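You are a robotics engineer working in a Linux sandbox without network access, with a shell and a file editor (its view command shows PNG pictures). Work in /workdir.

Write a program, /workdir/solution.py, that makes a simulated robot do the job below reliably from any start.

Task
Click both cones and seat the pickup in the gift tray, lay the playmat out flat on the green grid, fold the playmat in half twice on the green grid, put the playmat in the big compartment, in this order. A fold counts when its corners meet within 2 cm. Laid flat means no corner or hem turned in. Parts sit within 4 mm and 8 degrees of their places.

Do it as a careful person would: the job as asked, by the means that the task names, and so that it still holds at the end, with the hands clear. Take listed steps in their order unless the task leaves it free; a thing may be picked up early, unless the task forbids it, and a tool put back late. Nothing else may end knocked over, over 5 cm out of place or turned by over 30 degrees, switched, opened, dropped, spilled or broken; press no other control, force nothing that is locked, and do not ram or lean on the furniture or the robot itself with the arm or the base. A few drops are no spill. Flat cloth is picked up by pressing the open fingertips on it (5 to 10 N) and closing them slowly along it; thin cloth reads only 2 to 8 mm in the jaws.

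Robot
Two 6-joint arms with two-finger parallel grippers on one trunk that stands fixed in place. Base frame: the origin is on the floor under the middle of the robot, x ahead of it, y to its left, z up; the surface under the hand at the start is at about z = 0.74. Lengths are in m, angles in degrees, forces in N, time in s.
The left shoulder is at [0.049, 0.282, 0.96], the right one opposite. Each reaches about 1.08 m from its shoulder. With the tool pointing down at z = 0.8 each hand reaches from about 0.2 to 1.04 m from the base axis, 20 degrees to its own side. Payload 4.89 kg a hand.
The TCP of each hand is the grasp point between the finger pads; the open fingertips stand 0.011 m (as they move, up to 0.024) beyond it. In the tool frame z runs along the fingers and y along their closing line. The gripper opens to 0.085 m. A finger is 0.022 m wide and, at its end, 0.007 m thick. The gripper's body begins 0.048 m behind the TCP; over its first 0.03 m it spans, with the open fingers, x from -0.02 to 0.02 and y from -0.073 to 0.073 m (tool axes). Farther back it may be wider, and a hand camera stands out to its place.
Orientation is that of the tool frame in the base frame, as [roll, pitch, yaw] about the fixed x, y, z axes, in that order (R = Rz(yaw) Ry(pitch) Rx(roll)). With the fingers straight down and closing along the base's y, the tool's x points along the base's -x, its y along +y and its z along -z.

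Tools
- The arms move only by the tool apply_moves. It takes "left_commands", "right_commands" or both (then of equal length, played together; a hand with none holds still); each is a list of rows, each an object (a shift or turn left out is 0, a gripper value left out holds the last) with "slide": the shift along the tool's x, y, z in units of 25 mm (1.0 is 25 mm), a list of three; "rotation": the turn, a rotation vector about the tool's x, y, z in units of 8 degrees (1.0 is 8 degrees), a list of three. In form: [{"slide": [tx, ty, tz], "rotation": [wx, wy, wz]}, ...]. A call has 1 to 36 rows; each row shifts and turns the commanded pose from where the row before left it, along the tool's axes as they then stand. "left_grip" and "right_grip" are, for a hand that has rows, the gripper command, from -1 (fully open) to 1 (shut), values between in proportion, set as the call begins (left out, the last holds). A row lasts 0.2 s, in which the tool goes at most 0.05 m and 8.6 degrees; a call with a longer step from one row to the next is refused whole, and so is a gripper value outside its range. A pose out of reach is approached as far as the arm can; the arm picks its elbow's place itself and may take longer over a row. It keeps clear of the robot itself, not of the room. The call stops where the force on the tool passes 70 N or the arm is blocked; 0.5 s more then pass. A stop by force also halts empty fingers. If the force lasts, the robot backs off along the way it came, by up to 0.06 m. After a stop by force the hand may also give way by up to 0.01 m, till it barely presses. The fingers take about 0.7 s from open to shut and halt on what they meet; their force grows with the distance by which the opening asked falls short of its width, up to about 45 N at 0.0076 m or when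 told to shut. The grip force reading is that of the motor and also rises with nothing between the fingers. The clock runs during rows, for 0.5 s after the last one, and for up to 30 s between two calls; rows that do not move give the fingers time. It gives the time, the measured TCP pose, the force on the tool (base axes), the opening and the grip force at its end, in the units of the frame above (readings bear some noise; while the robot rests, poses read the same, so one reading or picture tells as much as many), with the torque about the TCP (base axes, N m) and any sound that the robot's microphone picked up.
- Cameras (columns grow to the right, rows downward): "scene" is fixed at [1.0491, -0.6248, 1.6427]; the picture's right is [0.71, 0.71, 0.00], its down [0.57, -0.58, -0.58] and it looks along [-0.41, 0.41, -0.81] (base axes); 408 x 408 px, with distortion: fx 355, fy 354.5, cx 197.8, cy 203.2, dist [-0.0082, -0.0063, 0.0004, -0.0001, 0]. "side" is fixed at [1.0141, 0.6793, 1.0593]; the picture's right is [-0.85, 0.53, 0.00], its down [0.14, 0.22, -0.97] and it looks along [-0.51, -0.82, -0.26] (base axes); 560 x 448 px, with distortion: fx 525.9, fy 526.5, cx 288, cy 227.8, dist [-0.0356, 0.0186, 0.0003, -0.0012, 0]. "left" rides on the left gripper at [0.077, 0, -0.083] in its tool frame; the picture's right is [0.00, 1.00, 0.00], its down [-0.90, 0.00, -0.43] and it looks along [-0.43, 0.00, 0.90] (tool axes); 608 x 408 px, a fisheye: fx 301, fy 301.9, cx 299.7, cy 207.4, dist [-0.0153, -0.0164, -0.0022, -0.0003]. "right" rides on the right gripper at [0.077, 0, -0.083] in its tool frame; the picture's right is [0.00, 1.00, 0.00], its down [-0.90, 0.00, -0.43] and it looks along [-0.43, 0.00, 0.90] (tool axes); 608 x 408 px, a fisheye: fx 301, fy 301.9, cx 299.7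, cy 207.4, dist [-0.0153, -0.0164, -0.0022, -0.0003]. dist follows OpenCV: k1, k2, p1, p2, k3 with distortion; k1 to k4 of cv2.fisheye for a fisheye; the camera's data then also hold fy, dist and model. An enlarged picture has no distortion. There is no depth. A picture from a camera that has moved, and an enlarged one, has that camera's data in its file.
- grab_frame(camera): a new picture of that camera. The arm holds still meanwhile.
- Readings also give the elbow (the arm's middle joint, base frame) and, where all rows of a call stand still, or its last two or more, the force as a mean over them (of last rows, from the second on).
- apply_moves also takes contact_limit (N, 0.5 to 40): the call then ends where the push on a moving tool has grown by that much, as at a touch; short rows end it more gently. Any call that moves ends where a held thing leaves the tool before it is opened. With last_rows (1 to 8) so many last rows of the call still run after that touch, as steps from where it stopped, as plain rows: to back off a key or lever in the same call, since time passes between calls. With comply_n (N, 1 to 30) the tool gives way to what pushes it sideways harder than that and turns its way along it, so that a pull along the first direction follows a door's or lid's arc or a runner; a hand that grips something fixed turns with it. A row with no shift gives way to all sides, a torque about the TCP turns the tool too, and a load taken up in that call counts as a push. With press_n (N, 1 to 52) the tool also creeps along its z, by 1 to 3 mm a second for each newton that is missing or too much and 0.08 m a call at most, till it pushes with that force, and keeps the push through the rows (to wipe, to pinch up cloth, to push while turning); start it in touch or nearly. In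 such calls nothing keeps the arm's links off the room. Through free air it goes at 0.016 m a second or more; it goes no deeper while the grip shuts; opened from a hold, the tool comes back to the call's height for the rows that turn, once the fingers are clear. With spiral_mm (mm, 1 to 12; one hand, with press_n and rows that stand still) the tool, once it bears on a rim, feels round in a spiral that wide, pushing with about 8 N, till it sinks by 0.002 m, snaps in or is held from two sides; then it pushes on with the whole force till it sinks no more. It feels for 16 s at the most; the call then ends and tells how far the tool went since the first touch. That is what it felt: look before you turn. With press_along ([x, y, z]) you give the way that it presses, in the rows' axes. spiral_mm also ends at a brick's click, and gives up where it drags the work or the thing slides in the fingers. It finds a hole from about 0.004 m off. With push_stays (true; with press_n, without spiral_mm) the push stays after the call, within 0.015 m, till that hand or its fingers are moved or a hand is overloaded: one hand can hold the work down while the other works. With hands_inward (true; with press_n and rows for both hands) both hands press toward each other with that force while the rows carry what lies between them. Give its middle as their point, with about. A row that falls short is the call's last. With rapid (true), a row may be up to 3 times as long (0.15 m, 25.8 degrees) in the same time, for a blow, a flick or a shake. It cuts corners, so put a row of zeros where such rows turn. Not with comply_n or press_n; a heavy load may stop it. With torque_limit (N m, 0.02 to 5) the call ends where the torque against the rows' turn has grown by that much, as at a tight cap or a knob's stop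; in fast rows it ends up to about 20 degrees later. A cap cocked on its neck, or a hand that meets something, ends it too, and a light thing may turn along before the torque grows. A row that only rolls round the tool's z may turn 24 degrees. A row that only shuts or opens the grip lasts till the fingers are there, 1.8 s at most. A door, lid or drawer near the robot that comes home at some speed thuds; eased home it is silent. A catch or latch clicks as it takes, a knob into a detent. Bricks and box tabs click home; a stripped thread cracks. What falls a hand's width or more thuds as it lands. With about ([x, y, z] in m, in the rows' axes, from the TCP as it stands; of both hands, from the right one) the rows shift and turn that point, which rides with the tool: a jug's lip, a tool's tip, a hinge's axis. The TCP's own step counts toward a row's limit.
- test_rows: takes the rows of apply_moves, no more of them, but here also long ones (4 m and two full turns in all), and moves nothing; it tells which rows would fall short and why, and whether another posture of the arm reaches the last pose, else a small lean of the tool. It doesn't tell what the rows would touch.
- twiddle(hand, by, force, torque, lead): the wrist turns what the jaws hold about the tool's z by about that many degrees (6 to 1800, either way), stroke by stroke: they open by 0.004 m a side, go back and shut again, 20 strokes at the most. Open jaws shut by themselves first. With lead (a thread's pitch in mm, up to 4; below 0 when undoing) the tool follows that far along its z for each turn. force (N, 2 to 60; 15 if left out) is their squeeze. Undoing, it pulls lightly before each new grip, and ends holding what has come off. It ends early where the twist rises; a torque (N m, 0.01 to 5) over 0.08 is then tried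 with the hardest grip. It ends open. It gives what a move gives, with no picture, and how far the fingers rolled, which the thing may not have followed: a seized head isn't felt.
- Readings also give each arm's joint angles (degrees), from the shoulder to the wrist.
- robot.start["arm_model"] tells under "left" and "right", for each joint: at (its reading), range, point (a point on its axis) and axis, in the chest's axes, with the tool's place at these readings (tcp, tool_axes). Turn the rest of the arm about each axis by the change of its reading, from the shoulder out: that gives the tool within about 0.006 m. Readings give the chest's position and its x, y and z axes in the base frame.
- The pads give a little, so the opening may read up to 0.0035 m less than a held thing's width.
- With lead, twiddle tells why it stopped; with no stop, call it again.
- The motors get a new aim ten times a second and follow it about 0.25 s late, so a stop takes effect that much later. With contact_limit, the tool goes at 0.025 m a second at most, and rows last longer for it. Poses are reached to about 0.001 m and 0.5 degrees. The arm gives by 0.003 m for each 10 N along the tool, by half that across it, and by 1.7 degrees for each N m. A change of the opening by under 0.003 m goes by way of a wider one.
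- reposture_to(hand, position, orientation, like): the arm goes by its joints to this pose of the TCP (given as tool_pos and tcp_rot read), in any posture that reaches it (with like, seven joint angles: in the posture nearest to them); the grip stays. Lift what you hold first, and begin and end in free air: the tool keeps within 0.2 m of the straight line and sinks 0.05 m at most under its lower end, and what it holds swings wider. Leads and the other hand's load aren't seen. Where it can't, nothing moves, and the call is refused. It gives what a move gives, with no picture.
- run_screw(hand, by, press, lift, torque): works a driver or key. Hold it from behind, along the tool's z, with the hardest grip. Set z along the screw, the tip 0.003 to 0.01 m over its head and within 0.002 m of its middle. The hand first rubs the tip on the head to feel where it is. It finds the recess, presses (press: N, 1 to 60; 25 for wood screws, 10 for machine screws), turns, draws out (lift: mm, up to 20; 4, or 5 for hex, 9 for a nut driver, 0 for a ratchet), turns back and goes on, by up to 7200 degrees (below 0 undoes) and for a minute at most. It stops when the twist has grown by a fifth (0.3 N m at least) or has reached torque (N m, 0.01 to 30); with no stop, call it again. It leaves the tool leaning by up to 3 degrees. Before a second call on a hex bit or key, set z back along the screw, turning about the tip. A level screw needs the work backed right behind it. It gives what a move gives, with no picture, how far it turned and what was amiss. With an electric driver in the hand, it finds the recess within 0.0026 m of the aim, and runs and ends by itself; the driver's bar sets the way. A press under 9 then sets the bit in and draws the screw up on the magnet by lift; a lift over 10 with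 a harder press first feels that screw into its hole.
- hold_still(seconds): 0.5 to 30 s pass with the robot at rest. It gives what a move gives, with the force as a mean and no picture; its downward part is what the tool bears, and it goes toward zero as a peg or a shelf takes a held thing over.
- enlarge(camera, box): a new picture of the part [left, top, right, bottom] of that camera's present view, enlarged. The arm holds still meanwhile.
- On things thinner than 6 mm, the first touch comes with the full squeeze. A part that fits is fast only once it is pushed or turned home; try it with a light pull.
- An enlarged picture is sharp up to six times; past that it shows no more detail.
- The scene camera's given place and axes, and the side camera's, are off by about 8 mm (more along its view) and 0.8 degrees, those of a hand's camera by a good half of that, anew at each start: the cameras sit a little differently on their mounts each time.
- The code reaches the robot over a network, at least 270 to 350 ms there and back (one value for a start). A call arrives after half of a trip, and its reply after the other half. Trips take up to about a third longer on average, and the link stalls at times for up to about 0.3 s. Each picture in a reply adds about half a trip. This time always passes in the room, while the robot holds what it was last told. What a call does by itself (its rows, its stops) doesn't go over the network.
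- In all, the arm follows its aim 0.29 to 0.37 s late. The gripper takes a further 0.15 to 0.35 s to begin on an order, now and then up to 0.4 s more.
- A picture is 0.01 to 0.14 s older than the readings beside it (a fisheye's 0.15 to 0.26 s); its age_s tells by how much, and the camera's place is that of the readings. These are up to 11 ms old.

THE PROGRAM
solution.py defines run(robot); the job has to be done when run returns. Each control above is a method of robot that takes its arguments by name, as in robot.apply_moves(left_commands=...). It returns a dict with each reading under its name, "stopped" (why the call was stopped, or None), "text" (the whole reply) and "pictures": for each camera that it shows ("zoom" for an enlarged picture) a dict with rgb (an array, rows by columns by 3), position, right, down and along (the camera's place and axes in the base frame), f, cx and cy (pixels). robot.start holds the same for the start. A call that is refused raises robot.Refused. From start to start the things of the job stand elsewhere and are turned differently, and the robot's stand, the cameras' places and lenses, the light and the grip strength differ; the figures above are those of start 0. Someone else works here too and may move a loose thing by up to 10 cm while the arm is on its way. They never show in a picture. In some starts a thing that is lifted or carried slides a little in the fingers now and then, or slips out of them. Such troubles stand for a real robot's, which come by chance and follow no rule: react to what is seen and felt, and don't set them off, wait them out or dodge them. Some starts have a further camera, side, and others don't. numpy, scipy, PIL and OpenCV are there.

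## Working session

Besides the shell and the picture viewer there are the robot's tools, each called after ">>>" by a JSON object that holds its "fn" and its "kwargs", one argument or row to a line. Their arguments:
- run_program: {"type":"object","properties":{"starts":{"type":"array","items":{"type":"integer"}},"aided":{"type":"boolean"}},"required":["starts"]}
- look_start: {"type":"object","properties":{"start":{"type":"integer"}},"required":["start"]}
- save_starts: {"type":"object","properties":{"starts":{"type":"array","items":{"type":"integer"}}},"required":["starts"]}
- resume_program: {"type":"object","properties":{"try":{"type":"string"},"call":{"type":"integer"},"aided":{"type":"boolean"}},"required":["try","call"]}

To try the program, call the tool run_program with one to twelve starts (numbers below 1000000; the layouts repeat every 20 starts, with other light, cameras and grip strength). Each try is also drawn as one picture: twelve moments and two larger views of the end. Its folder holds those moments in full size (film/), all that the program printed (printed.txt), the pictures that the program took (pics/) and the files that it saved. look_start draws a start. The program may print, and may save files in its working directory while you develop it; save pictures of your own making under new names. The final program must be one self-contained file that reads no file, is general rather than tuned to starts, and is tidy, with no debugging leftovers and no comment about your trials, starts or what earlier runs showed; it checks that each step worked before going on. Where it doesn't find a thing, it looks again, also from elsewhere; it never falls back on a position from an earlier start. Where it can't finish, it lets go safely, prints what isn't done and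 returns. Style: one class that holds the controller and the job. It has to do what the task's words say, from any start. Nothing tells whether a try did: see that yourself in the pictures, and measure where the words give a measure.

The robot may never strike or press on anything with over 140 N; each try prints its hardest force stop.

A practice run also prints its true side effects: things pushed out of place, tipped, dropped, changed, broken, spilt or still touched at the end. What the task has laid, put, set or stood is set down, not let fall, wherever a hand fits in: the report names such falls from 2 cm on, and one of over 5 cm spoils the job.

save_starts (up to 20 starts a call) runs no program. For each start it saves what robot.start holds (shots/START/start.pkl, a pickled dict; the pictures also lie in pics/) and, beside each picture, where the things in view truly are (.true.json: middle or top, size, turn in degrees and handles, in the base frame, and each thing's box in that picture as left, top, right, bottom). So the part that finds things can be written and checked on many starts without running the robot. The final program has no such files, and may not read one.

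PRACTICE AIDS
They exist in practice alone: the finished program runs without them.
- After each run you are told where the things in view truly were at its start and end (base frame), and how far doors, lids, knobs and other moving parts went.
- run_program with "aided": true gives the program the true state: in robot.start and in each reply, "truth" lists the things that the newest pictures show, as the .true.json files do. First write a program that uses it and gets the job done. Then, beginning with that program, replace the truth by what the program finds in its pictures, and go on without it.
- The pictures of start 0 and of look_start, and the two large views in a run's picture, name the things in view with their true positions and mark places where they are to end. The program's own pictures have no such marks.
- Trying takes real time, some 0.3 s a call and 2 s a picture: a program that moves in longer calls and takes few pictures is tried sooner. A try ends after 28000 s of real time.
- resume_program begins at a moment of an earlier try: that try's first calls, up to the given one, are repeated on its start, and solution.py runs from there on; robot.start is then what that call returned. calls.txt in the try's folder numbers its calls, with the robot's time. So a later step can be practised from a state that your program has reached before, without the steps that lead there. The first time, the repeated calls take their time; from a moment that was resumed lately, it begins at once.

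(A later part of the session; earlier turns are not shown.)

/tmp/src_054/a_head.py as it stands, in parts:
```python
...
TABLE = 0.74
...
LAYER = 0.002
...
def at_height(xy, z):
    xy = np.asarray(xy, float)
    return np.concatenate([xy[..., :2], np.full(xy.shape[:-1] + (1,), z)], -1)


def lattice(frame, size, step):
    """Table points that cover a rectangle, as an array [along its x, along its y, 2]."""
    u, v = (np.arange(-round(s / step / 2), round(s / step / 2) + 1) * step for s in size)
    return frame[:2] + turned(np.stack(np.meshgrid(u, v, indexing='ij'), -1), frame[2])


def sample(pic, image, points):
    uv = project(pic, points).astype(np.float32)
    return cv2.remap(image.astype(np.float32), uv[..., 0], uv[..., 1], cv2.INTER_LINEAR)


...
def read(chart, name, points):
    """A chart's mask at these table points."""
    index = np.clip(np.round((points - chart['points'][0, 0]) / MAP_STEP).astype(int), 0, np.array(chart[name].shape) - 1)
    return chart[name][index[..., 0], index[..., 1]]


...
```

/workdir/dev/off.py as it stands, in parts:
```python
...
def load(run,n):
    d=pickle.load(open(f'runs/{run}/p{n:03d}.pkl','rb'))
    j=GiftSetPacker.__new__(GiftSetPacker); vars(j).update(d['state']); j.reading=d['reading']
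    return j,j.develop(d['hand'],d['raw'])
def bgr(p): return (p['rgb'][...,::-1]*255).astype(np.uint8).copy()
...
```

```bash
cd /workdir && cat src/e_matview.py; cat dev/a60.py; cat dev/a62.py; cat dev/crop.py
```

```text
    # ------------------------------------------------------ seeing the playmat

    def overview(self, pics, level):
        """A map of the grid and its surroundings, each spot from the nearest camera that sees it: points and masks."""
        points = lattice(np.r_[self.grid[:2], 0], GRID + 0.24, MAP_STEP)
        spots = at_height(points, level)
        blind = np.array([sample(pic, ~pic['hidden'], spots) < 1 for pic in pics])
        best = np.argmin(10 * blind + [norm(spots - pic['position']) for pic in pics], 0)
        rgb = np.take_along_axis(np.array([sample(pic, pic['rgb'], spots) for pic in pics]), best[None, ..., None], 0)[0]
        chart = {'points': points, 'rgb': rgb, 'hsv': cv2.cvtColor(cv2.GaussianBlur(rgb, (0, 0), 0.7), cv2.COLOR_RGB2HSV),
                 'seen': ~blind.all(0), 'grid': outside(self.grid, GRID, points) < -0.003}
        chart['bare'] = colour(chart, 'teal') | (~chart['grid'] & (chart['hsv'][..., 1] < 0.12) & (chart['hsv'][..., 2] > 0.62))
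        return chart

    def chart(self, pics, level):
        """Such a map with the cloth, its rim, the width of its green border and its printed pond; None if it doesn't show."""
        chart = self.overview(pics, level)
        lime = cleaned(colour(chart, 'lime') & chart['seen'], 1)
        new = chart['seen'] & ~chart['bare'] & ~self.clutter
        road = cleaned(new & colour(chart, 'road') & (chart['hsv'][..., 1] < 0.35) & (chart['hsv'][..., 2] > 0.3), 2)
        cloth = lime | cleaned(chart['grid'] & new, 3) | (road & grown(lime, 55))
        found = [patch for patch in patches(~cleaned(~cloth, 2), 1, 4000) if (patch & lime).sum() > 1500]
        if not found:
            return None
        cloth = ndimage.binary_fill_holes(found[0])
        border = ndimage.distance_transform_edt(~(shrunk(cloth, 3) & ~grown(lime, 3))) * MAP_STEP - 0.003
        ponds = patches(cleaned(cloth & colour(chart, 'pond'), 3), 2, 100)
        return dict(chart, cloth=cloth, lime=lime & cloth, rim=rim_of(chart, cloth), border=border,
                    pond=chart['points'][ponds[0]].mean(0) if ponds else None)

    def from_above(self):
        x, y = self.grid[:2]
        return self.sweep([(x - 0.06, y + 0.13, y - 0.13, TABLE + 0.33, 0)])

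    def note_clutter(self):
        """Notes what stands on and round the empty grid, so that it is not taken for cloth later."""
        chart = self.overview(self.from_above(), TABLE + LAYER)
        self.clutter = grown(cleaned(chart['seen'] & ~chart['bare'], 6), 4)

    def scan(self, layers=1):
        """Looks at the mat on the grid with both hands."""
        chart = self.chart(self.from_above(), TABLE + layers * LAYER)
        self.note('scan', chart, layers)
        return chart

    def mat_corners(self, chart):
        """The points of the cloth's outline, in the order of the rim.

        Each has its tip, its index on the rim, the rim's directions on and back, and how unlike a true corner it looks.
        """
        rim = chart['rim']
        hull = cv2.convexHull(rim.astype(np.float32))
        ahead, behind = np.roll(rim, -20, 0) - rim, np.roll(rim, 20, 0) - rim
        angles = np.degrees(np.arctan2(cross(ahead, behind), (ahead * behind).sum(1))) % 360
        corners = []
        for k in np.flatnonzero((angles == ndimage.minimum_filter1d(angles, 41, mode='wrap')) & (angles < 150)):
            hems = [rim[(k + sense * np.arange(12, 46)) % len(rim)] for sense in (1, -1)]
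            ways = [bearing(hem[-10:].mean(0) - hem[:10].mean(0)) for hem in hems]
            span = (ways[1] - ways[0] + 30) % 360 - 30
            inside = rim[k] + np.array([[r * heading(ways[0] + share * span) for share in np.linspace(0.25, 0.75, 5)]
                                        for r in np.linspace(0.008, 0.04, 9)])
            if span < 155 and cv2.pointPolygonTest(hull, tuple(rim[k]), True) < 0.008:
                flaws = [2 * (1 - read(chart, 'lime', inside).mean()), (0.045 - read(chart, 'border', rim[k])) / 0.04,
                         (abs(span - 85) - 25) / 40, min((angles[k] - span - 18) / 40, 0.5)]
                corners.append({'tip': rim[k], 'index': k, 'ways': ways, 'flaw': np.maximum(flaws, 0).sum()})
        return corners

    def mat_hems(self, chart):
        """Pairs of corners (side -> corner), each with how unlike a whole, straight, short hem it looks."""
        rim, hems = chart['rim'], []
        for first, second in itertools.permutations(self.mat_corners(chart), 2):
            between = rim[(first['index'] + np.arange((second['index'] - first['index']) % len(rim))) % len(rim)]
            line = second['tip'] - first['tip']
            if 0.11 < norm(line) < MAT[0] + 0.03 and len(between) < 0.55 * len(rim):
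                bulge = cross(between - first['tip'], line) / norm(line)
                flaws = [(bulge.max() - 0.015) / 0.03, (-bulge.min() - 0.04) / 0.04, (0.2 - norm(line)) / 0.15,
                         2 * (0.85 - (read(chart, 'border', between) > 0.008).mean()), 0.3 * (norm(line) > MAT.mean())]
                hems.append((first['flaw'] + second['flaw'] + np.maximum(flaws, 0).sum(), {-1: first, 1: second}))
        return hems

    def box_of(self, chart):
        """Middle, turn and size of the least rectangle round the cloth; its x points away from the pond, else along its length."""
        middle, size, yaw = cv2.minAreaRect(chart['points'][chart['cloth']].astype(np.float32))
        away = yaw + 90 * (size[0] < size[1]) if chart['pond'] is None else bearing(middle - chart['pond'])
        yaw = wrap(away + wrap(yaw - away, 90))
        return np.array([*middle, yaw]), np.ptp(turned(chart['rim'], -yaw), axis=0)

    def lies_askew(self, chart, turn=0):
        """Whether the pond, once the mat is turned by this much, is elsewhere than near or to the left, where it suits the fold."""
        return chart['pond'] is not None and abs(wrap(bearing(chart['pond'] - chart['points'][chart['cloth']].mean(0)) + turn - 135)) > 80

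    def tips(self, chart, way):
        """The rim's points that stand out farthest ahead to the left (1) and ahead to the right (-1) of a direction."""
        return {side: chart['rim'][(chart['rim'] @ heading(way + 42 * side)).argmax()] for side in (1, -1)}

    def four_tips(self, chart):
        """The corners of the open mat, counter-clockwise as those of its rectangle."""
        way = self.box_of(chart)[0][2]
        ahead, behind = self.tips(chart, way), self.tips(chart, way + 180)
        return np.array([behind[1], ahead[-1], ahead[1], behind[-1]])

    def ends_of(self, chart):
        """The corners of cloth that lies square to the robot: the near and the far ones, each by its side (1: left)."""
        return {-side: tip for side, tip in self.tips(chart, 180).items()}, self.tips(chart, 0)

    def shows(self, chart, area, leeway, corner, hem):
        """Whether this share of the mat shows, within leeway of its size, with so much green border at all corners and hems."""
        return (chart['cloth'].sum() * MAP_STEP ** 2 > area * MAT.prod() and np.abs(self.box_of(chart)[1] - FLAT).max() < leeway
                and read(chart, 'border', self.four_tips(chart)).min() > corner and read(chart, 'border', chart['rim']).min() > hem)

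    def lies_open(self, chart):
        """Whether the mat lies face up as a whole, so that drawing its corners out will make it flat."""
        return self.shows(chart, 0.76, 0.06, 0.03, 0.003) or self.shows(chart, 0.87, 0.045, 0.03, -1)

    def lies_flat(self, chart):
        """Whether the mat lies on the grid at its full size, with no corner or hem turned in."""
        return self.shows(chart, 0.92, 0.02, 0.047, 0.007) and outside(self.grid, GRID, chart['rim']).max() < 0.008

    def lies_folded(self, chart, size, border):
        """Whether the mat lies square at this size, and no layer sticks out at its near and far right corners beyond these borders."""
        if chart is None:
            return False
        near, far = self.ends_of(chart)
        sides = np.array([[norm(far[side] - near[side]), norm(end[1] - end[-1])] for side, end in ((1, near), (-1, far))])
        borders = read(chart, 'border', np.array([near[-1], far[-1]]))
        self.log('folded', sides.round(3).tolist(), borders.round(3), np.sort(self.box_of(chart)[1]).round(3))
        return np.abs(sides - size).max() < 0.0125 and (borders < border).all()
"""Montage of the pictures in which lies_stowed looked at the compartment, as seen from above."""
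exec(open('/workdir/dev/off.py').read())
import os, re
ims = []
for run in sorted(os.path.basename(r) for r in glob.glob(f'runs/{sys.argv[1]}_*')):
    times = [float(l.split()[0]) for l in open(f'runs/{run}/log.txt') if re.match(r'[0-9.]+ stowed [0-9]', l)]
    clocks = {int(f[-7:-4]): pickle.load(open(f, 'rb'))['reading']['clock'] for f in sorted(glob.glob(f'runs/{run}/p[0-9]*.pkl'))}
    for t in times:
        n = max(k for k, c in clocks.items() if abs(c - t) < 0.06)
        j, pic = load(run, n)
        frame = j.compartment()
        points = lattice(frame, COMPARTMENT + 0.06, 0.0008)
        im = (sample(pic, pic['rgb'], at_height(points, TABLE + TRAY_FLOOR + 4 * LAYER))[::-1, ::-1, ::-1] * 255).astype(np.uint8).copy()
        edge(im, (outside(frame, COMPARTMENT, points) < 0)[::-1, ::-1], (0, 0, 255))
        cv2.putText(im, f'{run} {n} {round(frame[2])}', (3, 14), 0, 0.5, (255, 0, 255))
        ims.append(im)
while len(ims) % 5: ims.append(ims[0] * 0)
cv2.imwrite('view/v1.png', np.vstack([np.hstack(ims[k:k + 5]) for k in range(0, len(ims), 5)]))
exec(open('/workdir/dev/off.py').read())
import os, re
ims = []
for run in sorted(os.path.basename(r) for pat in sys.argv[1:] for r in glob.glob(f'runs/{pat}_*')):
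    times = [float(l.split()[0]) for l in open(f'runs/{run}/log.txt') if re.match(r'[0-9.]+ stowed [0-9]', l)]
    clocks = {int(f[-7:-4]): pickle.load(open(f, 'rb'))['reading']['clock'] for f in sorted(glob.glob(f'runs/{run}/p[0-9]*.pkl'))}
    for t in times:
        n = max(k for k, c in clocks.items() if abs(c - t) < 0.06)
        j, pic = load(run, n)
        frame = j.compartment()
        points = lattice(frame, COMPARTMENT + 0.1, MAP_STEP)
        lime = colour(pic, 'lime') & (pic['hsv'][..., 1] > 0.25) & ~pic['hidden']
        lime = cleaned(sample(pic, lime, at_height(points, TABLE + TRAY_FLOOR + 4 * LAYER)) > 0.5, 2)
        seen = points[lime]
        size = sorted(cv2.minAreaRect(seen.astype(np.float32))[1])
        band = patches(lime, 1, 100)[0]
        hull = cv2.fillConvexPoly(np.zeros(lime.shape, np.uint8), cv2.convexHull(outline(band).astype(np.int32)), 1) > 0
        road = cleaned(hull & ~band, 4)
        road = patches(road, 1, 100)[0]
        border = ndimage.distance_transform_edt(~road)[band].max()
        print(run, n, lime.sum(), np.round(size, 3), 'out', outside(frame, COMPARTMENT, seen).max().round(3), 'band', band.sum(), 'depth', ndimage.distance_transform_edt(band).max().round(1), 'border', border.round(1))
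import sys,cv2,numpy as np
out,cols,size=sys.argv[1],int(sys.argv[2]),int(sys.argv[3])
tiles=[]
for f in sys.argv[4:]:
    im=cv2.imread(f)
    if im is None: im=np.zeros((size,size,3),np.uint8)
    elif im.shape[:2]!=(608,608):
        m=(im[...,2]>250)&(im[...,1]<5)&(im[...,0]<5)
        if m.any():
            v,u=np.nonzero(m); cv,cu=(v.min()+v.max())//2,(u.min()+u.max())//2; r=max(np.ptp(v),np.ptp(u))//2+18
            im=cv2.copyMakeBorder(im,r,r,r,r,0)[cv:cv+2*r,cu:cu+2*r]
    im=cv2.resize(im,(size,size),interpolation=cv2.INTER_AREA if im.shape[0]>size else cv2.INTER_CUBIC)
    cv2.putText(im,f.split('start')[-1].replace('/x_',' ')[:-4],(2,11),0,0.4,(255,0,255))
    tiles.append(im)
while len(tiles)%cols: tiles.append(tiles[0]*0)
cv2.imwrite(out,np.vstack([np.hstack(tiles[i:i+cols]) for i in range(0,len(tiles),cols)]))
```

```bash
cd /workdir && python3 dev/a60.py 054 && grep -H -E "stowed [0-9]" runs/054_*/log.txt | cut -c1-120; cat runs/054_start218/printed.txt | tail -30 | cut -c1-200; ls runs/054_start218/film; sed -n 1,200p dev/off.py
```

```text
runs/054_start212/log.txt:493.8 stowed 3124 [0.155 0.178] -0.017
runs/054_start213/log.txt:452.9 stowed 2893 [0.155 0.185] -0.015
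runs/054_start214/log.txt:532.5 stowed 3114 [0.154 0.18 ] -0.019
runs/054_start215/log.txt:495.6 stowed 3063 [0.154 0.18 ] -0.019
runs/054_start216/log.txt:479.4 stowed 3062 [0.154 0.179] -0.019
runs/054_start217/log.txt:488.9 stowed 2899 [0.152 0.186] -0.014
runs/054_start219/log.txt:608.7 stowed 3057 [0.152 0.178] -0.021
runs/054_start220/log.txt:484.9 stowed 2718 [0.152 0.159] -0.023
runs/054_start220/log.txt:1150.6 stowed 3004 [0.163 0.165] -0.025
runs/054_start221/log.txt:475.2 stowed 3084 [0.156 0.18 ] -0.02
runs/054_start222/log.txt:467.1 stowed 2930 [0.157 0.174] -0.017
runs/054_start223/log.txt:531.5 stowed 3093 [0.158 0.17 ] -0.015
00_0s.png
01_44s.png
02_86s.png
03_112s.png
04_164s.png
05_229s.png
06_324s.png
07_448s.png
08_623s.png
09_729s.png
10_858s.png
11_992s.png
import sys,json,pickle,time,glob
sys.path.insert(0,'dev'); from mont import mont
exec(''.join(open(f).read() for f in sorted(glob.glob('src/[a-y]_*.py'))))
np.set_printoptions(suppress=True, linewidth=200)
GiftSetPacker.log=lambda s,*a: print(*a)
GiftSetPacker.say=lambda s,*a: None
def load(run,n):
    d=pickle.load(open(f'runs/{run}/p{n:03d}.pkl','rb'))
    j=GiftSetPacker.__new__(GiftSetPacker); vars(j).update(d['state']); j.reading=d['reading']
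    return j,j.develop(d['hand'],d['raw'])
def bgr(p): return (p['rgb'][...,::-1]*255).astype(np.uint8).copy()
def edge(im,m,c): im[m&~shrunk(m,1)]=c
```

View /workdir/view/v1.png

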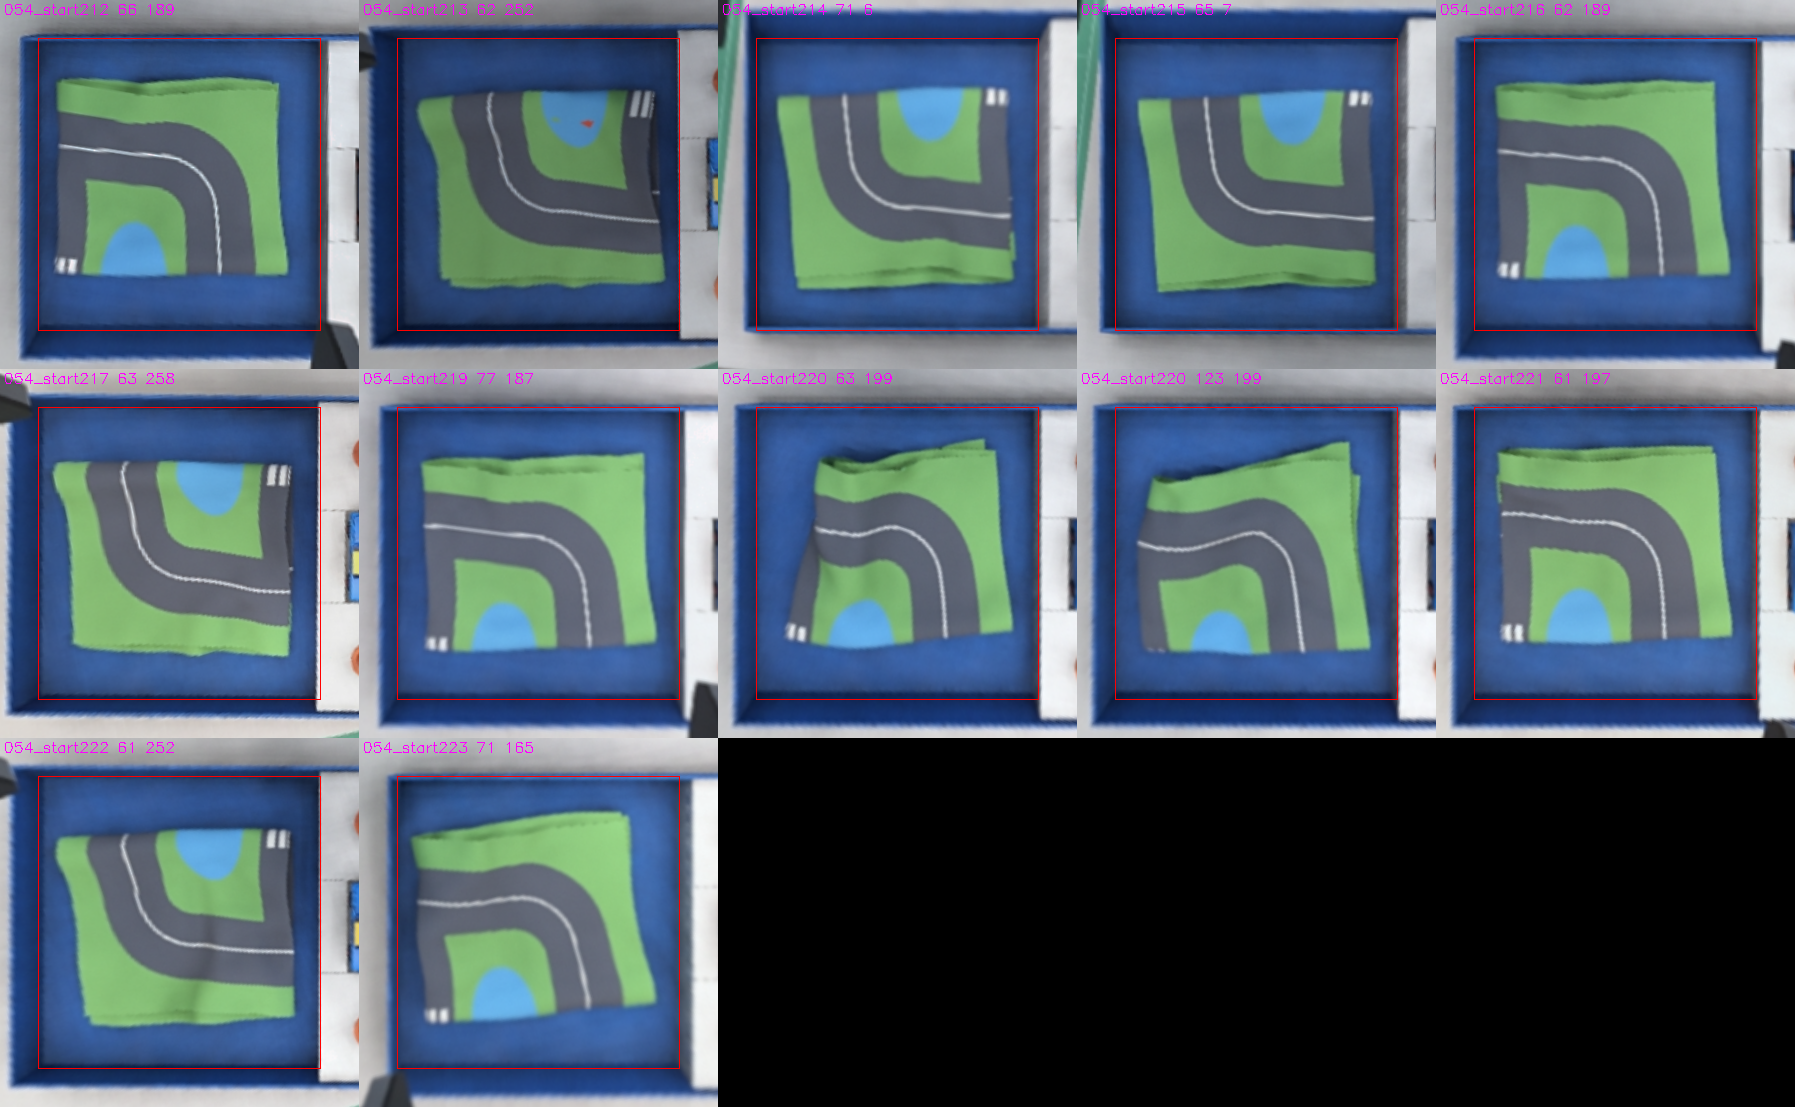

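```bash
cd /workdir && cat > dev/a63.py <<'EOF'
exec(open('/workdir/dev/off.py').read())
run = sys.argv[1]; t0, t1 = float(sys.argv[2]), float(sys.argv[3])
ims=[]
for f in sorted(glob.glob(f'runs/{run}/p[0-9]*.pkl')):
    d = pickle.load(open(f,'rb')); c = d['reading']['clock']
    if t0 <= c <= t1:
        n=int(f[-7:-4]); j,pic = load(run,n); im=bgr(pic); cv2.putText(im,f'{n} {c:.1f} {d["hand"]}',(3,16),0,0.6,(255,0,255)); ims.append(cv2.resize(im,(608,408)))
while len(ims)%3: ims.append(ims[0]*0)
cv2.imwrite('view/v1.png', np.vstack([np.hstack(ims[k:k+3]) for k in range(0,len(ims),3)]))
EOF
python3 dev/a63.py 054_start218 515 580; python3 dev/crop.py view/v2.png 6 300 runs/054_start218/x_1[0-8]*.png runs/054_start219/x_0[78]*.png runs/054_start219/x_1*.png runs/054_start220/x_0[4-9]*.png runs/054_start220/x_1[0-2]*.png
```

```text
(no output)
```

View /workdir/view/v1.png

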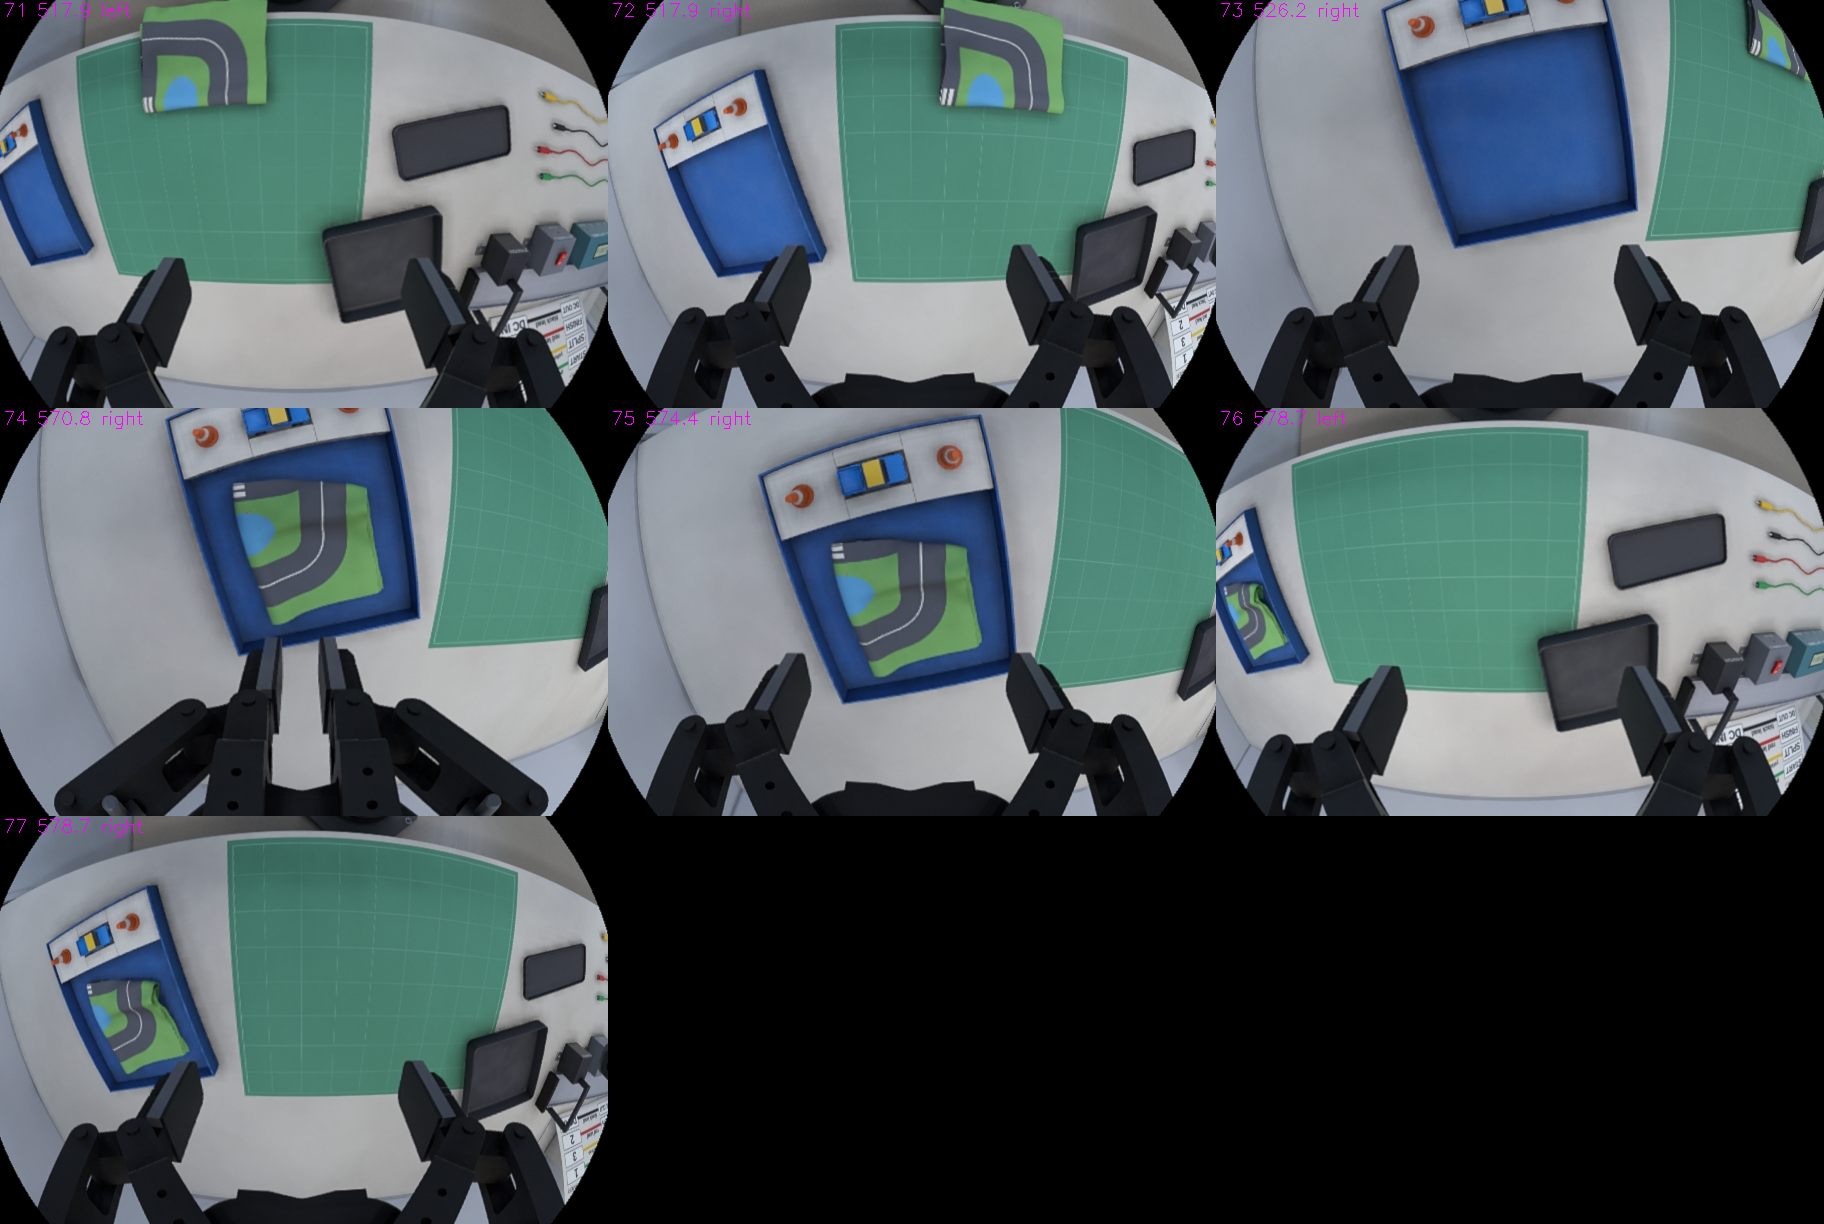

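View /workdir/view/v2.png

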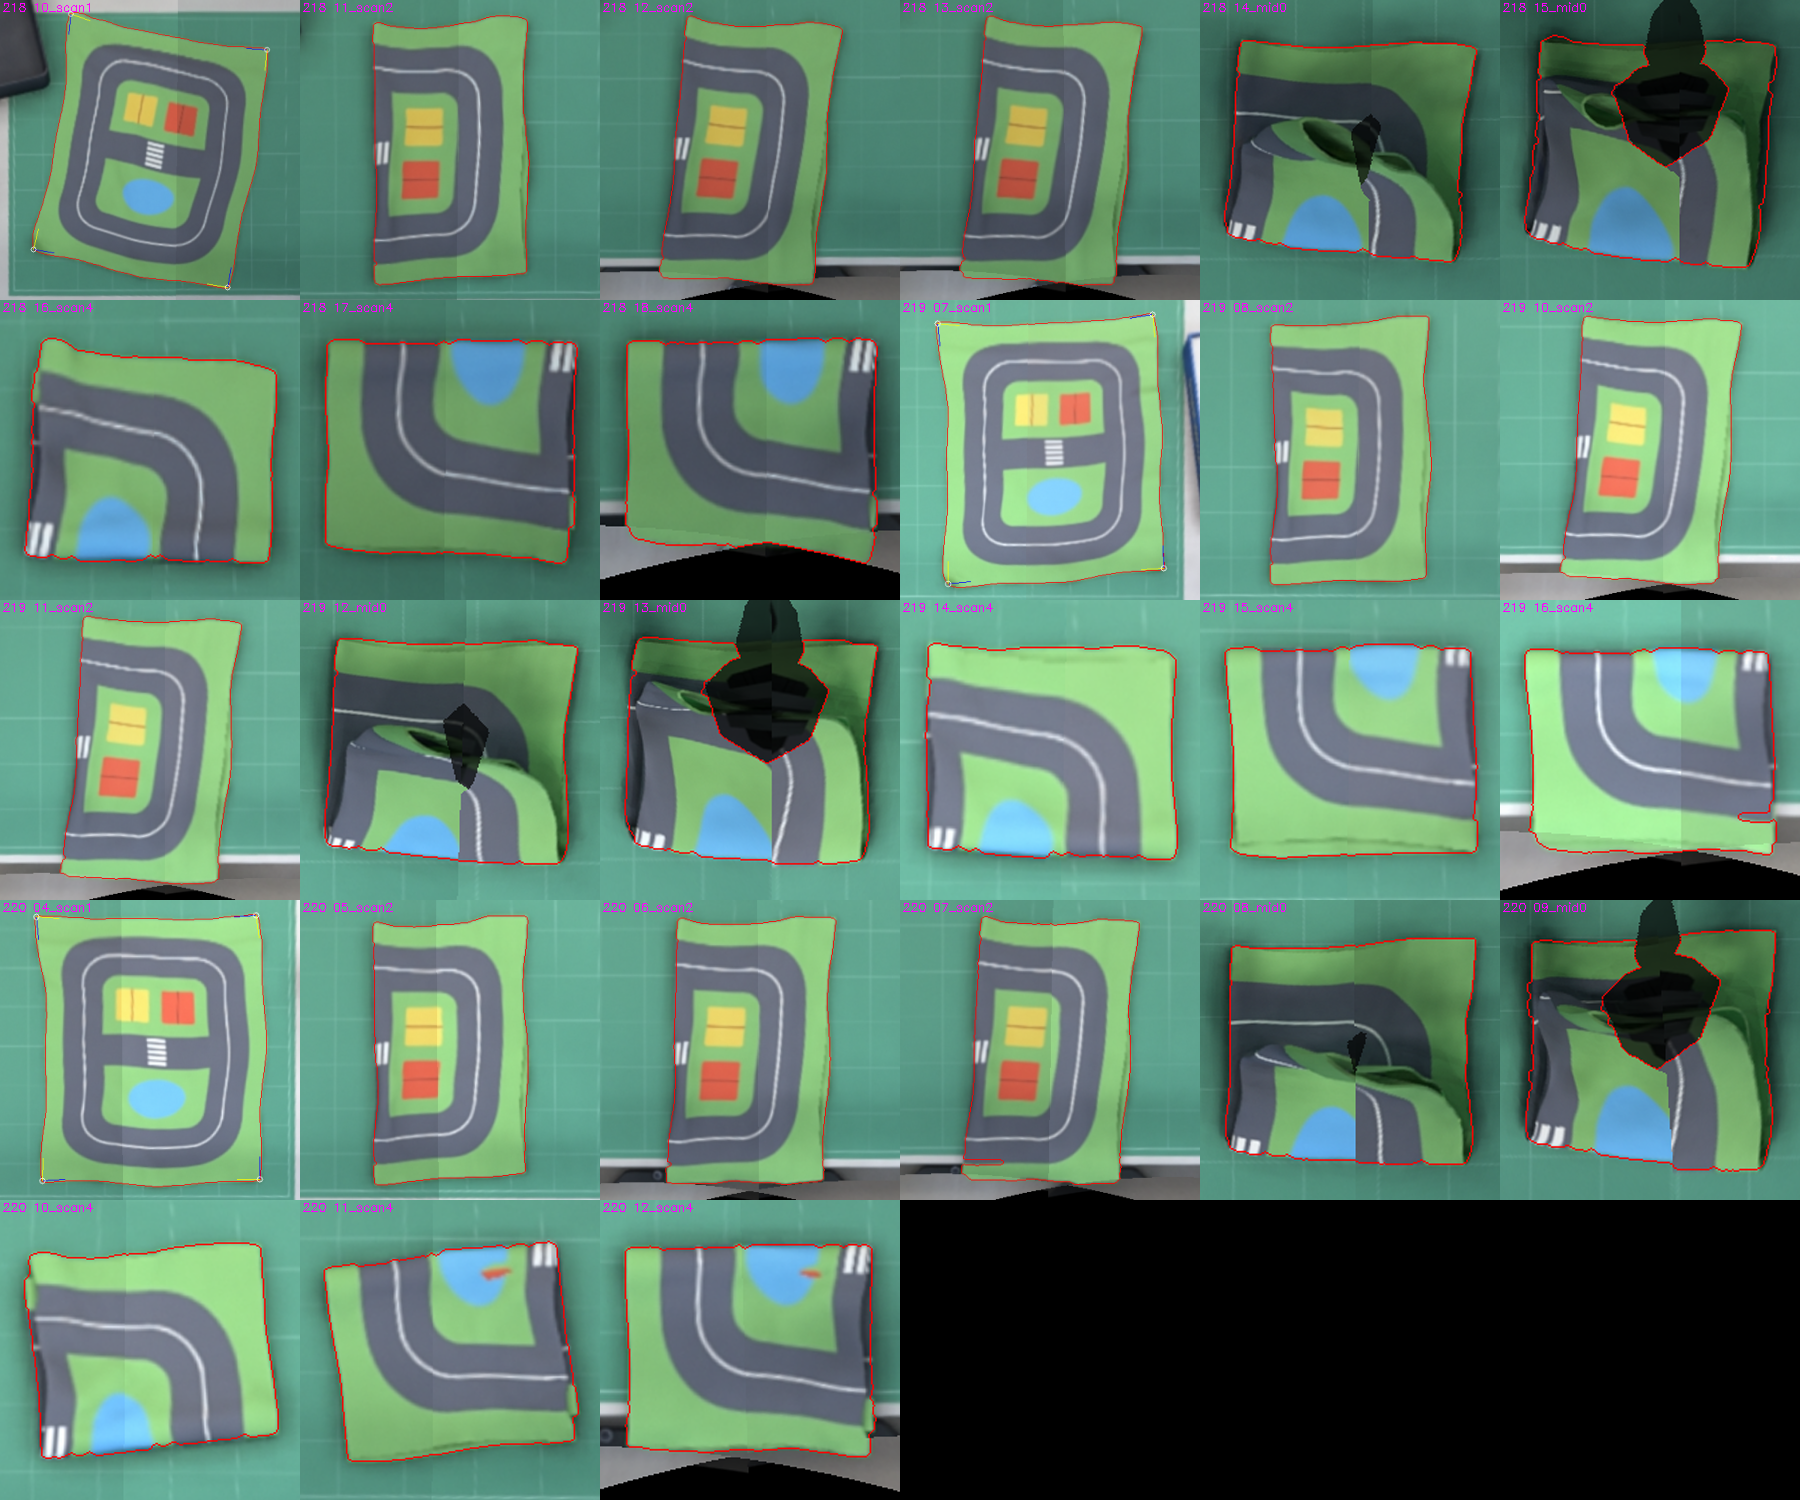

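```bash
cd /workdir && cat runs/054_start219/printed.txt | tail -5 | cut -c1-300; grep -n -E "tauten|smooth|rub |onto|fold plan|pinched" runs/054_start219/log.txt | cut -c1-200 | tail -30; python3 - <<'EOF'
import cv2, numpy as np, glob
fs = sorted(glob.glob('runs/054_start219/x_*.png'))
print([(f[-14:], cv2.imread(f).shape) for f in fs])
EOF
python3 dev/crop.py view/v2.png 3 600 runs/054_start219/x_0[3-8]*.png
```

```text
49:226.0 rub [[[0.818, -0.065], [0.892, -0.17]], [[0.756, 0.043], [0.753, 0.072]]] {'left': array([30., -9., -5.]), 'right': array([30.,  9.,  5.])}
55:261.0 pinched left [0.7454, 0.0446, 0.7715, -67.2, -0.1844, -0.0775] F [-0.8, -0.5, 0.2] w 0.0024 gf 30.7 []
56:261.0 pinched right [0.8583, -0.169, 0.7721, -54.9, -0.0818, -0.0575] F [0.5, 0.5, 0.4] w 0.0022 gf 29.0 []
60:290.3 tauten 0.02 2 3 0.02
61:290.3 rub [[[0.839, 0.004], [0.85, 0.005]], [[0.547, -0.016], [0.529, -0.017]]] {'left': array([-86.,   0.,   0.]), 'right': array([94.,  0.,  0.])}
66:308.7 tauten 0.015 1 3 0.02
67:308.7 rub [[[0.849, -0.249], [0.861, -0.258]], [[0.542, -0.016], [0.528, -0.006]]] {'left': array([53.,  0.,  0.]), 'right': array([53.,  0.,  0.])}
72:325.4 tauten 0.025 2 3 -0.01
73:325.4 rub [[[0.836, -0.009], [0.855, -0.008]], [[0.548, -0.023], [0.533, -0.024]]] {'left': array([-87.,   0.,   0.]), 'right': array([93.,  0.,  0.])}
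78:343.5 tauten 0.011 0 1 -0.002
79:343.5 smooth [ 0.523 -0.005]
82:362.6 tauten 0.015 0 1 -0.006
83:362.6 fold plan 184 (-0.01, np.float64(180.0))
85:383.4 pinched left [0.6905, -0.0213, 0.771, -86.0998, -0.0862, -0.2063] F [-0.3, -0.8, -0.8] w 0.0022 gf 36.6 []
86:383.4 pinched right [0.7054, -0.2696, 0.7713, 94.0, 0.1995, 0.014] F [-0.2, 0.3, 0.4] w 0.0023 gf 37.1 []
91:414.3 rub [[[0.568, -0.161], [0.506, -0.141]], [[0.56, -0.03], [0.506, -0.01]]] {'left': array([  3., -10.,  -1.]), 'right': array([ 3., 10.,  1.])}
95:432.0 rub [[[0.504, -0.138], [0.509, -0.138]], [[0.513, -0.007], [0.506, -0.007]]] {'left': array([ -4., -10.,   1.]), 'right': array([-4., 10., -1.])}
99:447.6 rub [[[0.504, -0.138], [0.509, -0.138]], [[0.513, -0.007], [0.506, -0.007]]] {'left': array([ -4., -10.,   1.]), 'right': array([-4., 10., -1.])}
[('x_01_scan1.png', (561, 601, 3)), ('x_02_scan1.png', (561, 601, 3)), ('x_03_scan1.png', (561, 601, 3)), ('x_04_scan1.png', (561, 601, 3)), ('x_05_scan1.png', (561, 601, 3)), ('x_06_scan1.png', (561, 601, 3)), ('x_07_scan1.png', (561, 601, 3)), ('x_08_scan2.png', (561, 601, 3)), ('x_09_scan2.png', (561, 601, 3)), ('x_10_scan2.png', (561, 601, 3)), ('x_11_scan2.png', (561, 601, 3)), ('/x_12_mid0.png', (561, 601, 3)), ('/x_13_mid0.png', (561, 601, 3)), ('x_14_scan4.png', (561, 601, 3)), ('x_15_scan4.png', (561, 601, 3)), ('x_16_scan4.png', (561, 601, 3))]
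```

View /workdir/view/v2.png

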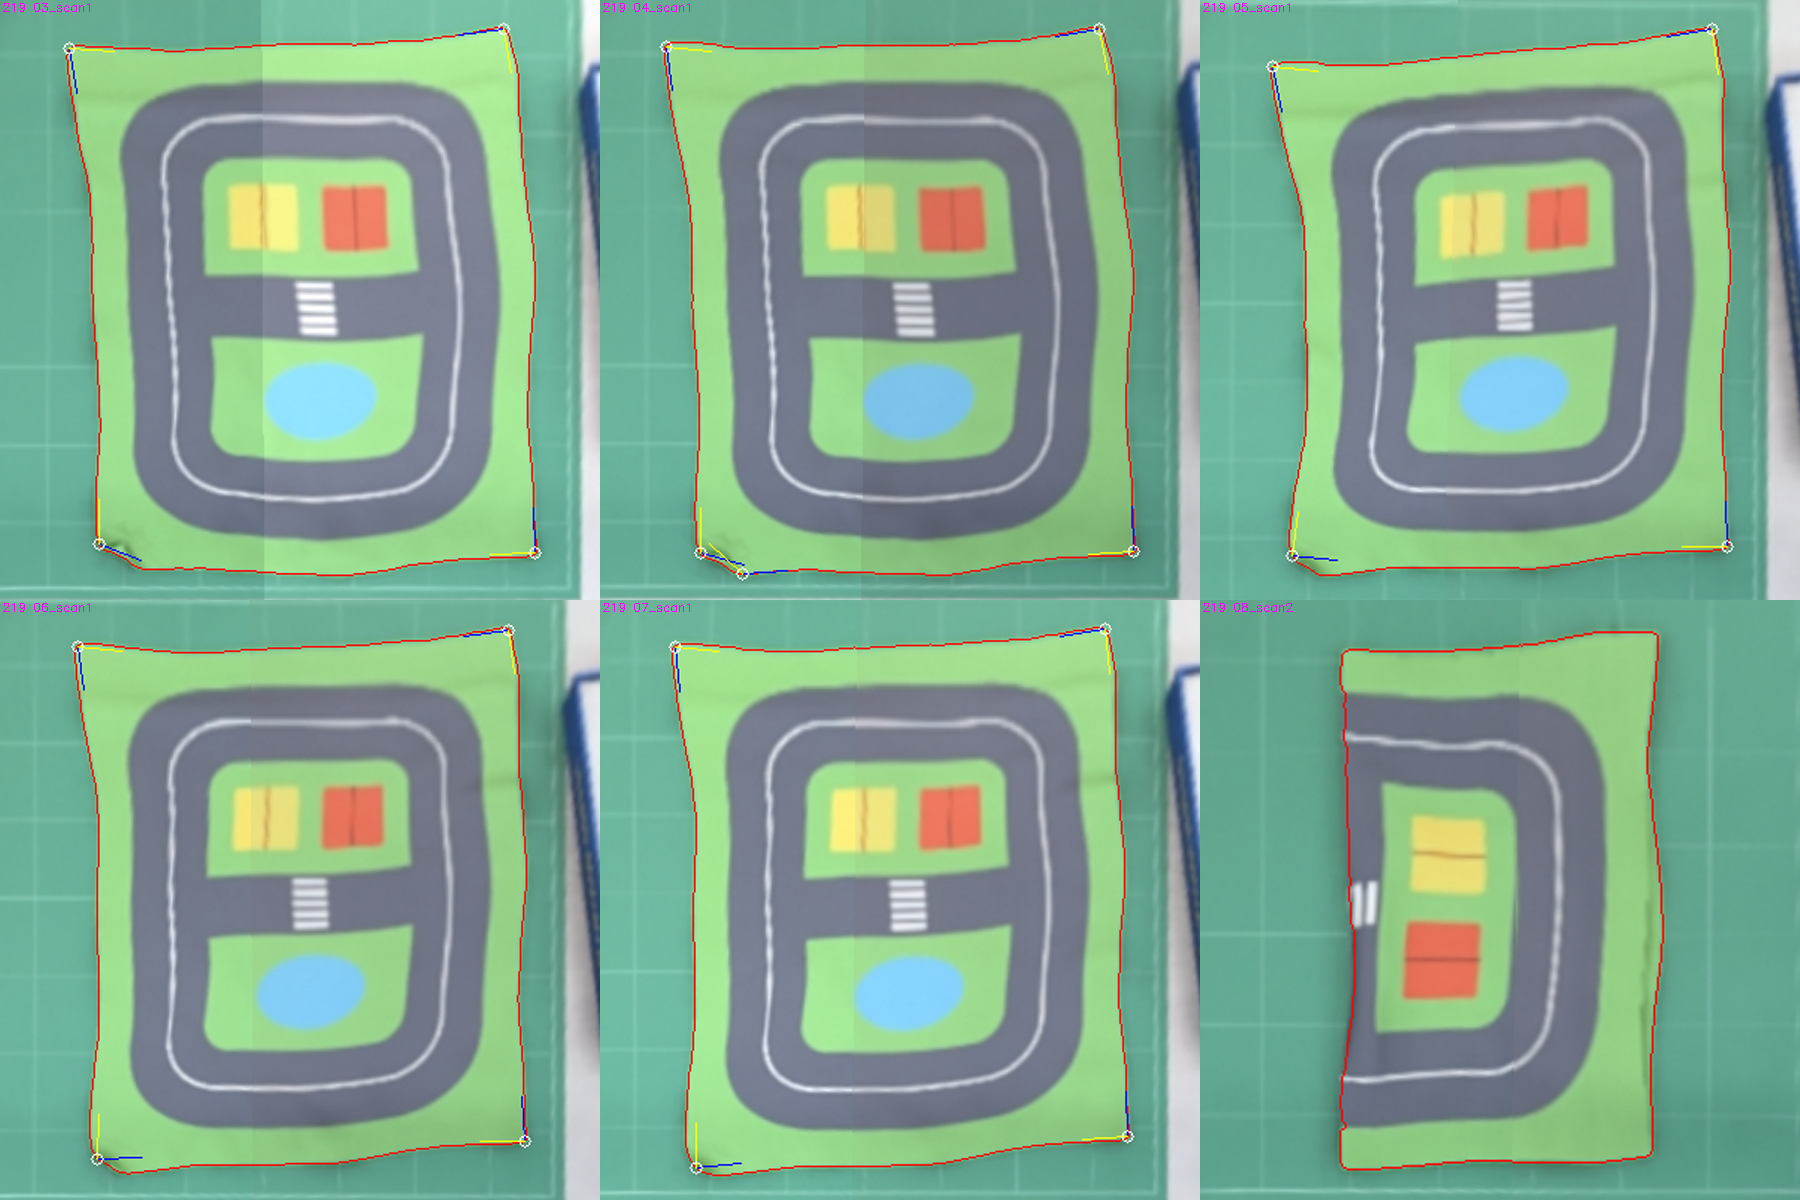

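```bash
cd /workdir && cat > dev/a64.py <<'EOF'
exec(open('/workdir/dev/off.py').read())
run = sys.argv[1]; t0, t1 = float(sys.argv[2]), float(sys.argv[3]); at = np.array([float(sys.argv[4]), float(sys.argv[5]), 0])
ims=[]
for f in sorted(glob.glob(f'runs/{run}/p[0-9]*.pkl')):
    d = pickle.load(open(f,'rb')); c = d['reading']['clock']
    if t0 <= c <= t1:
        n=int(f[-7:-4]); j,pic = load(run,n)
        points = lattice(at, (0.1,0.1), 0.00033)
        im = (np.clip(sample(pic, pic['rgb'], at_height(points, TABLE + LAYER)),0,1)[::-1, ::-1, ::-1] * 255).astype(np.uint8).copy()
        cv2.putText(im,f'{n} {c:.1f} {d["hand"]}',(3,16),0,0.6,(255,0,255)); ims.append(im)
while len(ims)%6: ims.append(ims[0]*0)
cv2.imwrite('view/v1.png', np.vstack([np.hstack(ims[k:k+6]) for k in range(0,len(ims),6)]))
EOF
python3 dev/a64.py 054_start219 285 365 0.535 -0.015; sed -n 1,120p src/a_head.py
```

```text
"""Packs the road gift set: cones and pickup into the gift tray, then the playmat, laid flat and folded twice.

Hand poses are vectors [x, y, z, yaw, tilt_x, tilt_y]: fingers down, turned by yaw about the vertical and then
tilted by the rotation vector (tilt_x, tilt_y, 0).  At yaw 0 the jaws close along y and the camera looks ahead.
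"""
import itertools
import math

import cv2
import numpy as np
from scipy import ndimage
from scipy.optimize import least_squares
from scipy.spatial.transform import Rotation

HANDS = ('left', 'right')
SIDE = {'left': 1, 'right': -1}
TABLE = 0.74
TRAVEL = TABLE + 0.14
OPEN = 0.085

GRID = np.array([0.42, 0.46])
GRID_CELLS = (8, 9)
GRID_MARGIN = 0.01      # From the grid to the table's near edge.
TRAY = np.array([0.24, 0.31])
TRAY_RIM = 0.035
TRAY_WALL = 0.003
INSERT_TOP = TABLE + 0.030
INSERT_Y = -0.1135
INSERT_DEPTH = 0.077
PEG_X = 0.0778
PEG_HEIGHT = 0.011
POCKET = np.array([0.070, 0.036])
POCKET_DEPTH = 0.008
COMPARTMENT = np.array([0.234, 0.227])
COMPARTMENT_Y = 0.038
TRAY_FLOOR = 0.004
SLOTS = (('cone', -PEG_X), ('cone', PEG_X), ('pickup', 0))

MAT = np.array([0.355, 0.297])
FLAT = np.array([0.361, 0.304])     # How large the mat shows from above: flat, folded once and folded twice.
DOUBLED = np.array([0.298, 0.174])
QUARTERED = np.array([0.149, 0.174])
LAYER = 0.002
MAP_STEP = 0.001

SHUT_TIP = 0.024
PINCH = 0.044           # Opening with which cloth is pinched up.
PINCH_DEPTH = 0.04      # From the hem to the middle of the pinch.
PINCH_INSET = 0.024     # From a corner along the hem to the middle of the pinch.
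EVEN = {1: 0.009, -1: 0.001}        # How lopsided the mat looks to each side's camera when it hangs evenly by its middle.
HEM_PULL = 0.04         # How far a laid hem is brushed outward.
HANG = 0.385            # Height from which the mat hangs free.
# Height over the mat's hanging length, and distance from the table's edge, of the hands that draw it up over that edge.
EDGE_DRAW = [(0.04, -0.065), (-0.13, -0.065), (-0.12, 0.03), (-0.135, 0.12), (-0.183, 0.23)]
OVERHANG = {2: 0.02, 4: 0.023}      # How far so many layers jut over the table's edge to be clamped.
CLAMP_OFFSET = 0.018    # From the middle of the folded mat's hems toward its corners, where it is carried.

# Hue range (degrees), least saturation and least value of each colour.
COLOURS = {
    'orange': (9, 36, 0.42, 0.22),
    'shaded orange': (2, 36, 0.33, 0.06),
    'yellow': (38, 75, 0.28, 0.28),
    'glaring yellow': (48, 80, 0.14, 0.7),
    'lime': (75, 132, 0.17, 0.15),
    'road': (190, 275, 0.07, 0.18),
    'pond': (170, 222, 0.25, 0.55),
    'teal': (138, 180, 0.20, 0.18),
    'blue': (195, 235, 0.42, 0.15),
    'bluish': (200, 232, 0.20, 0.30),
}


def ring(radius, z, count=48):
    a = np.linspace(0, 2 * math.pi, count, endpoint=False)
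    return np.stack([radius * np.cos(a), radius * np.sin(a), np.full(count, z)], 1)


def block(xs, ys, zs):
    return np.array(list(itertools.product(xs, ys, zs)), float)


# Points whose convex hull is the outline of a thing, in its own frame (origin under its middle).
CONE = np.vstack([ring(0.0129, 0.0005), ring(0.0129, 0.003), ring(0.0035, 0.039)])
CONE_TAPER = 0.31
ROOF = block((-0.0054, 0.0106), (-0.0121, 0.0121), (0.0268,))
BODY = np.vstack([block((-0.0321, 0.0321), (-0.0137, 0.0137), (0.006, 0.013)), block((-0.0319, -0.008), (-0.0129, 0.0129), (0.0215,))])
PICKUP = np.vstack([BODY, ROOF])
SHAPE = {'cone': CONE, 'pickup': PICKUP}
TRAY_BOX = block((-TRAY[0] / 2, TRAY[0] / 2), (-TRAY[1] / 2, TRAY[1] / 2), (0.0, TRAY_RIM))


def toppled(points, turn, tip):
    """A model turned about the vertical, tipped toward its +x and laid on the ground with its middle over the origin."""
    points = Rotation.from_euler('zy', [turn, tip], degrees=True).apply(points)
    return points - [*(points.min(0) + points.max(0))[:2] / 2, points[:, 2].min()]


FALLEN = {'cone': [toppled(CONE, 0, 104.6)],
          'pickup': [toppled(PICKUP, *way) for way in ((90, 90), (-90, 90), (90, 180), (0, 90), (180, 90))]}


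def heading(degrees):
    return np.array([math.cos(math.radians(degrees)), math.sin(math.radians(degrees))])


def bearing(vector):
    return math.degrees(math.atan2(vector[1], vector[0]))


def turned(points, degrees):
    c, s = heading(degrees)
    return np.asarray(points, float) @ np.array([[c, s], [-s, c]])


def wrap(degrees, period=360):
    return (degrees + period / 2) % period - period / 2


def norm(vector):
    return np.linalg.norm(vector, axis=-1)
```

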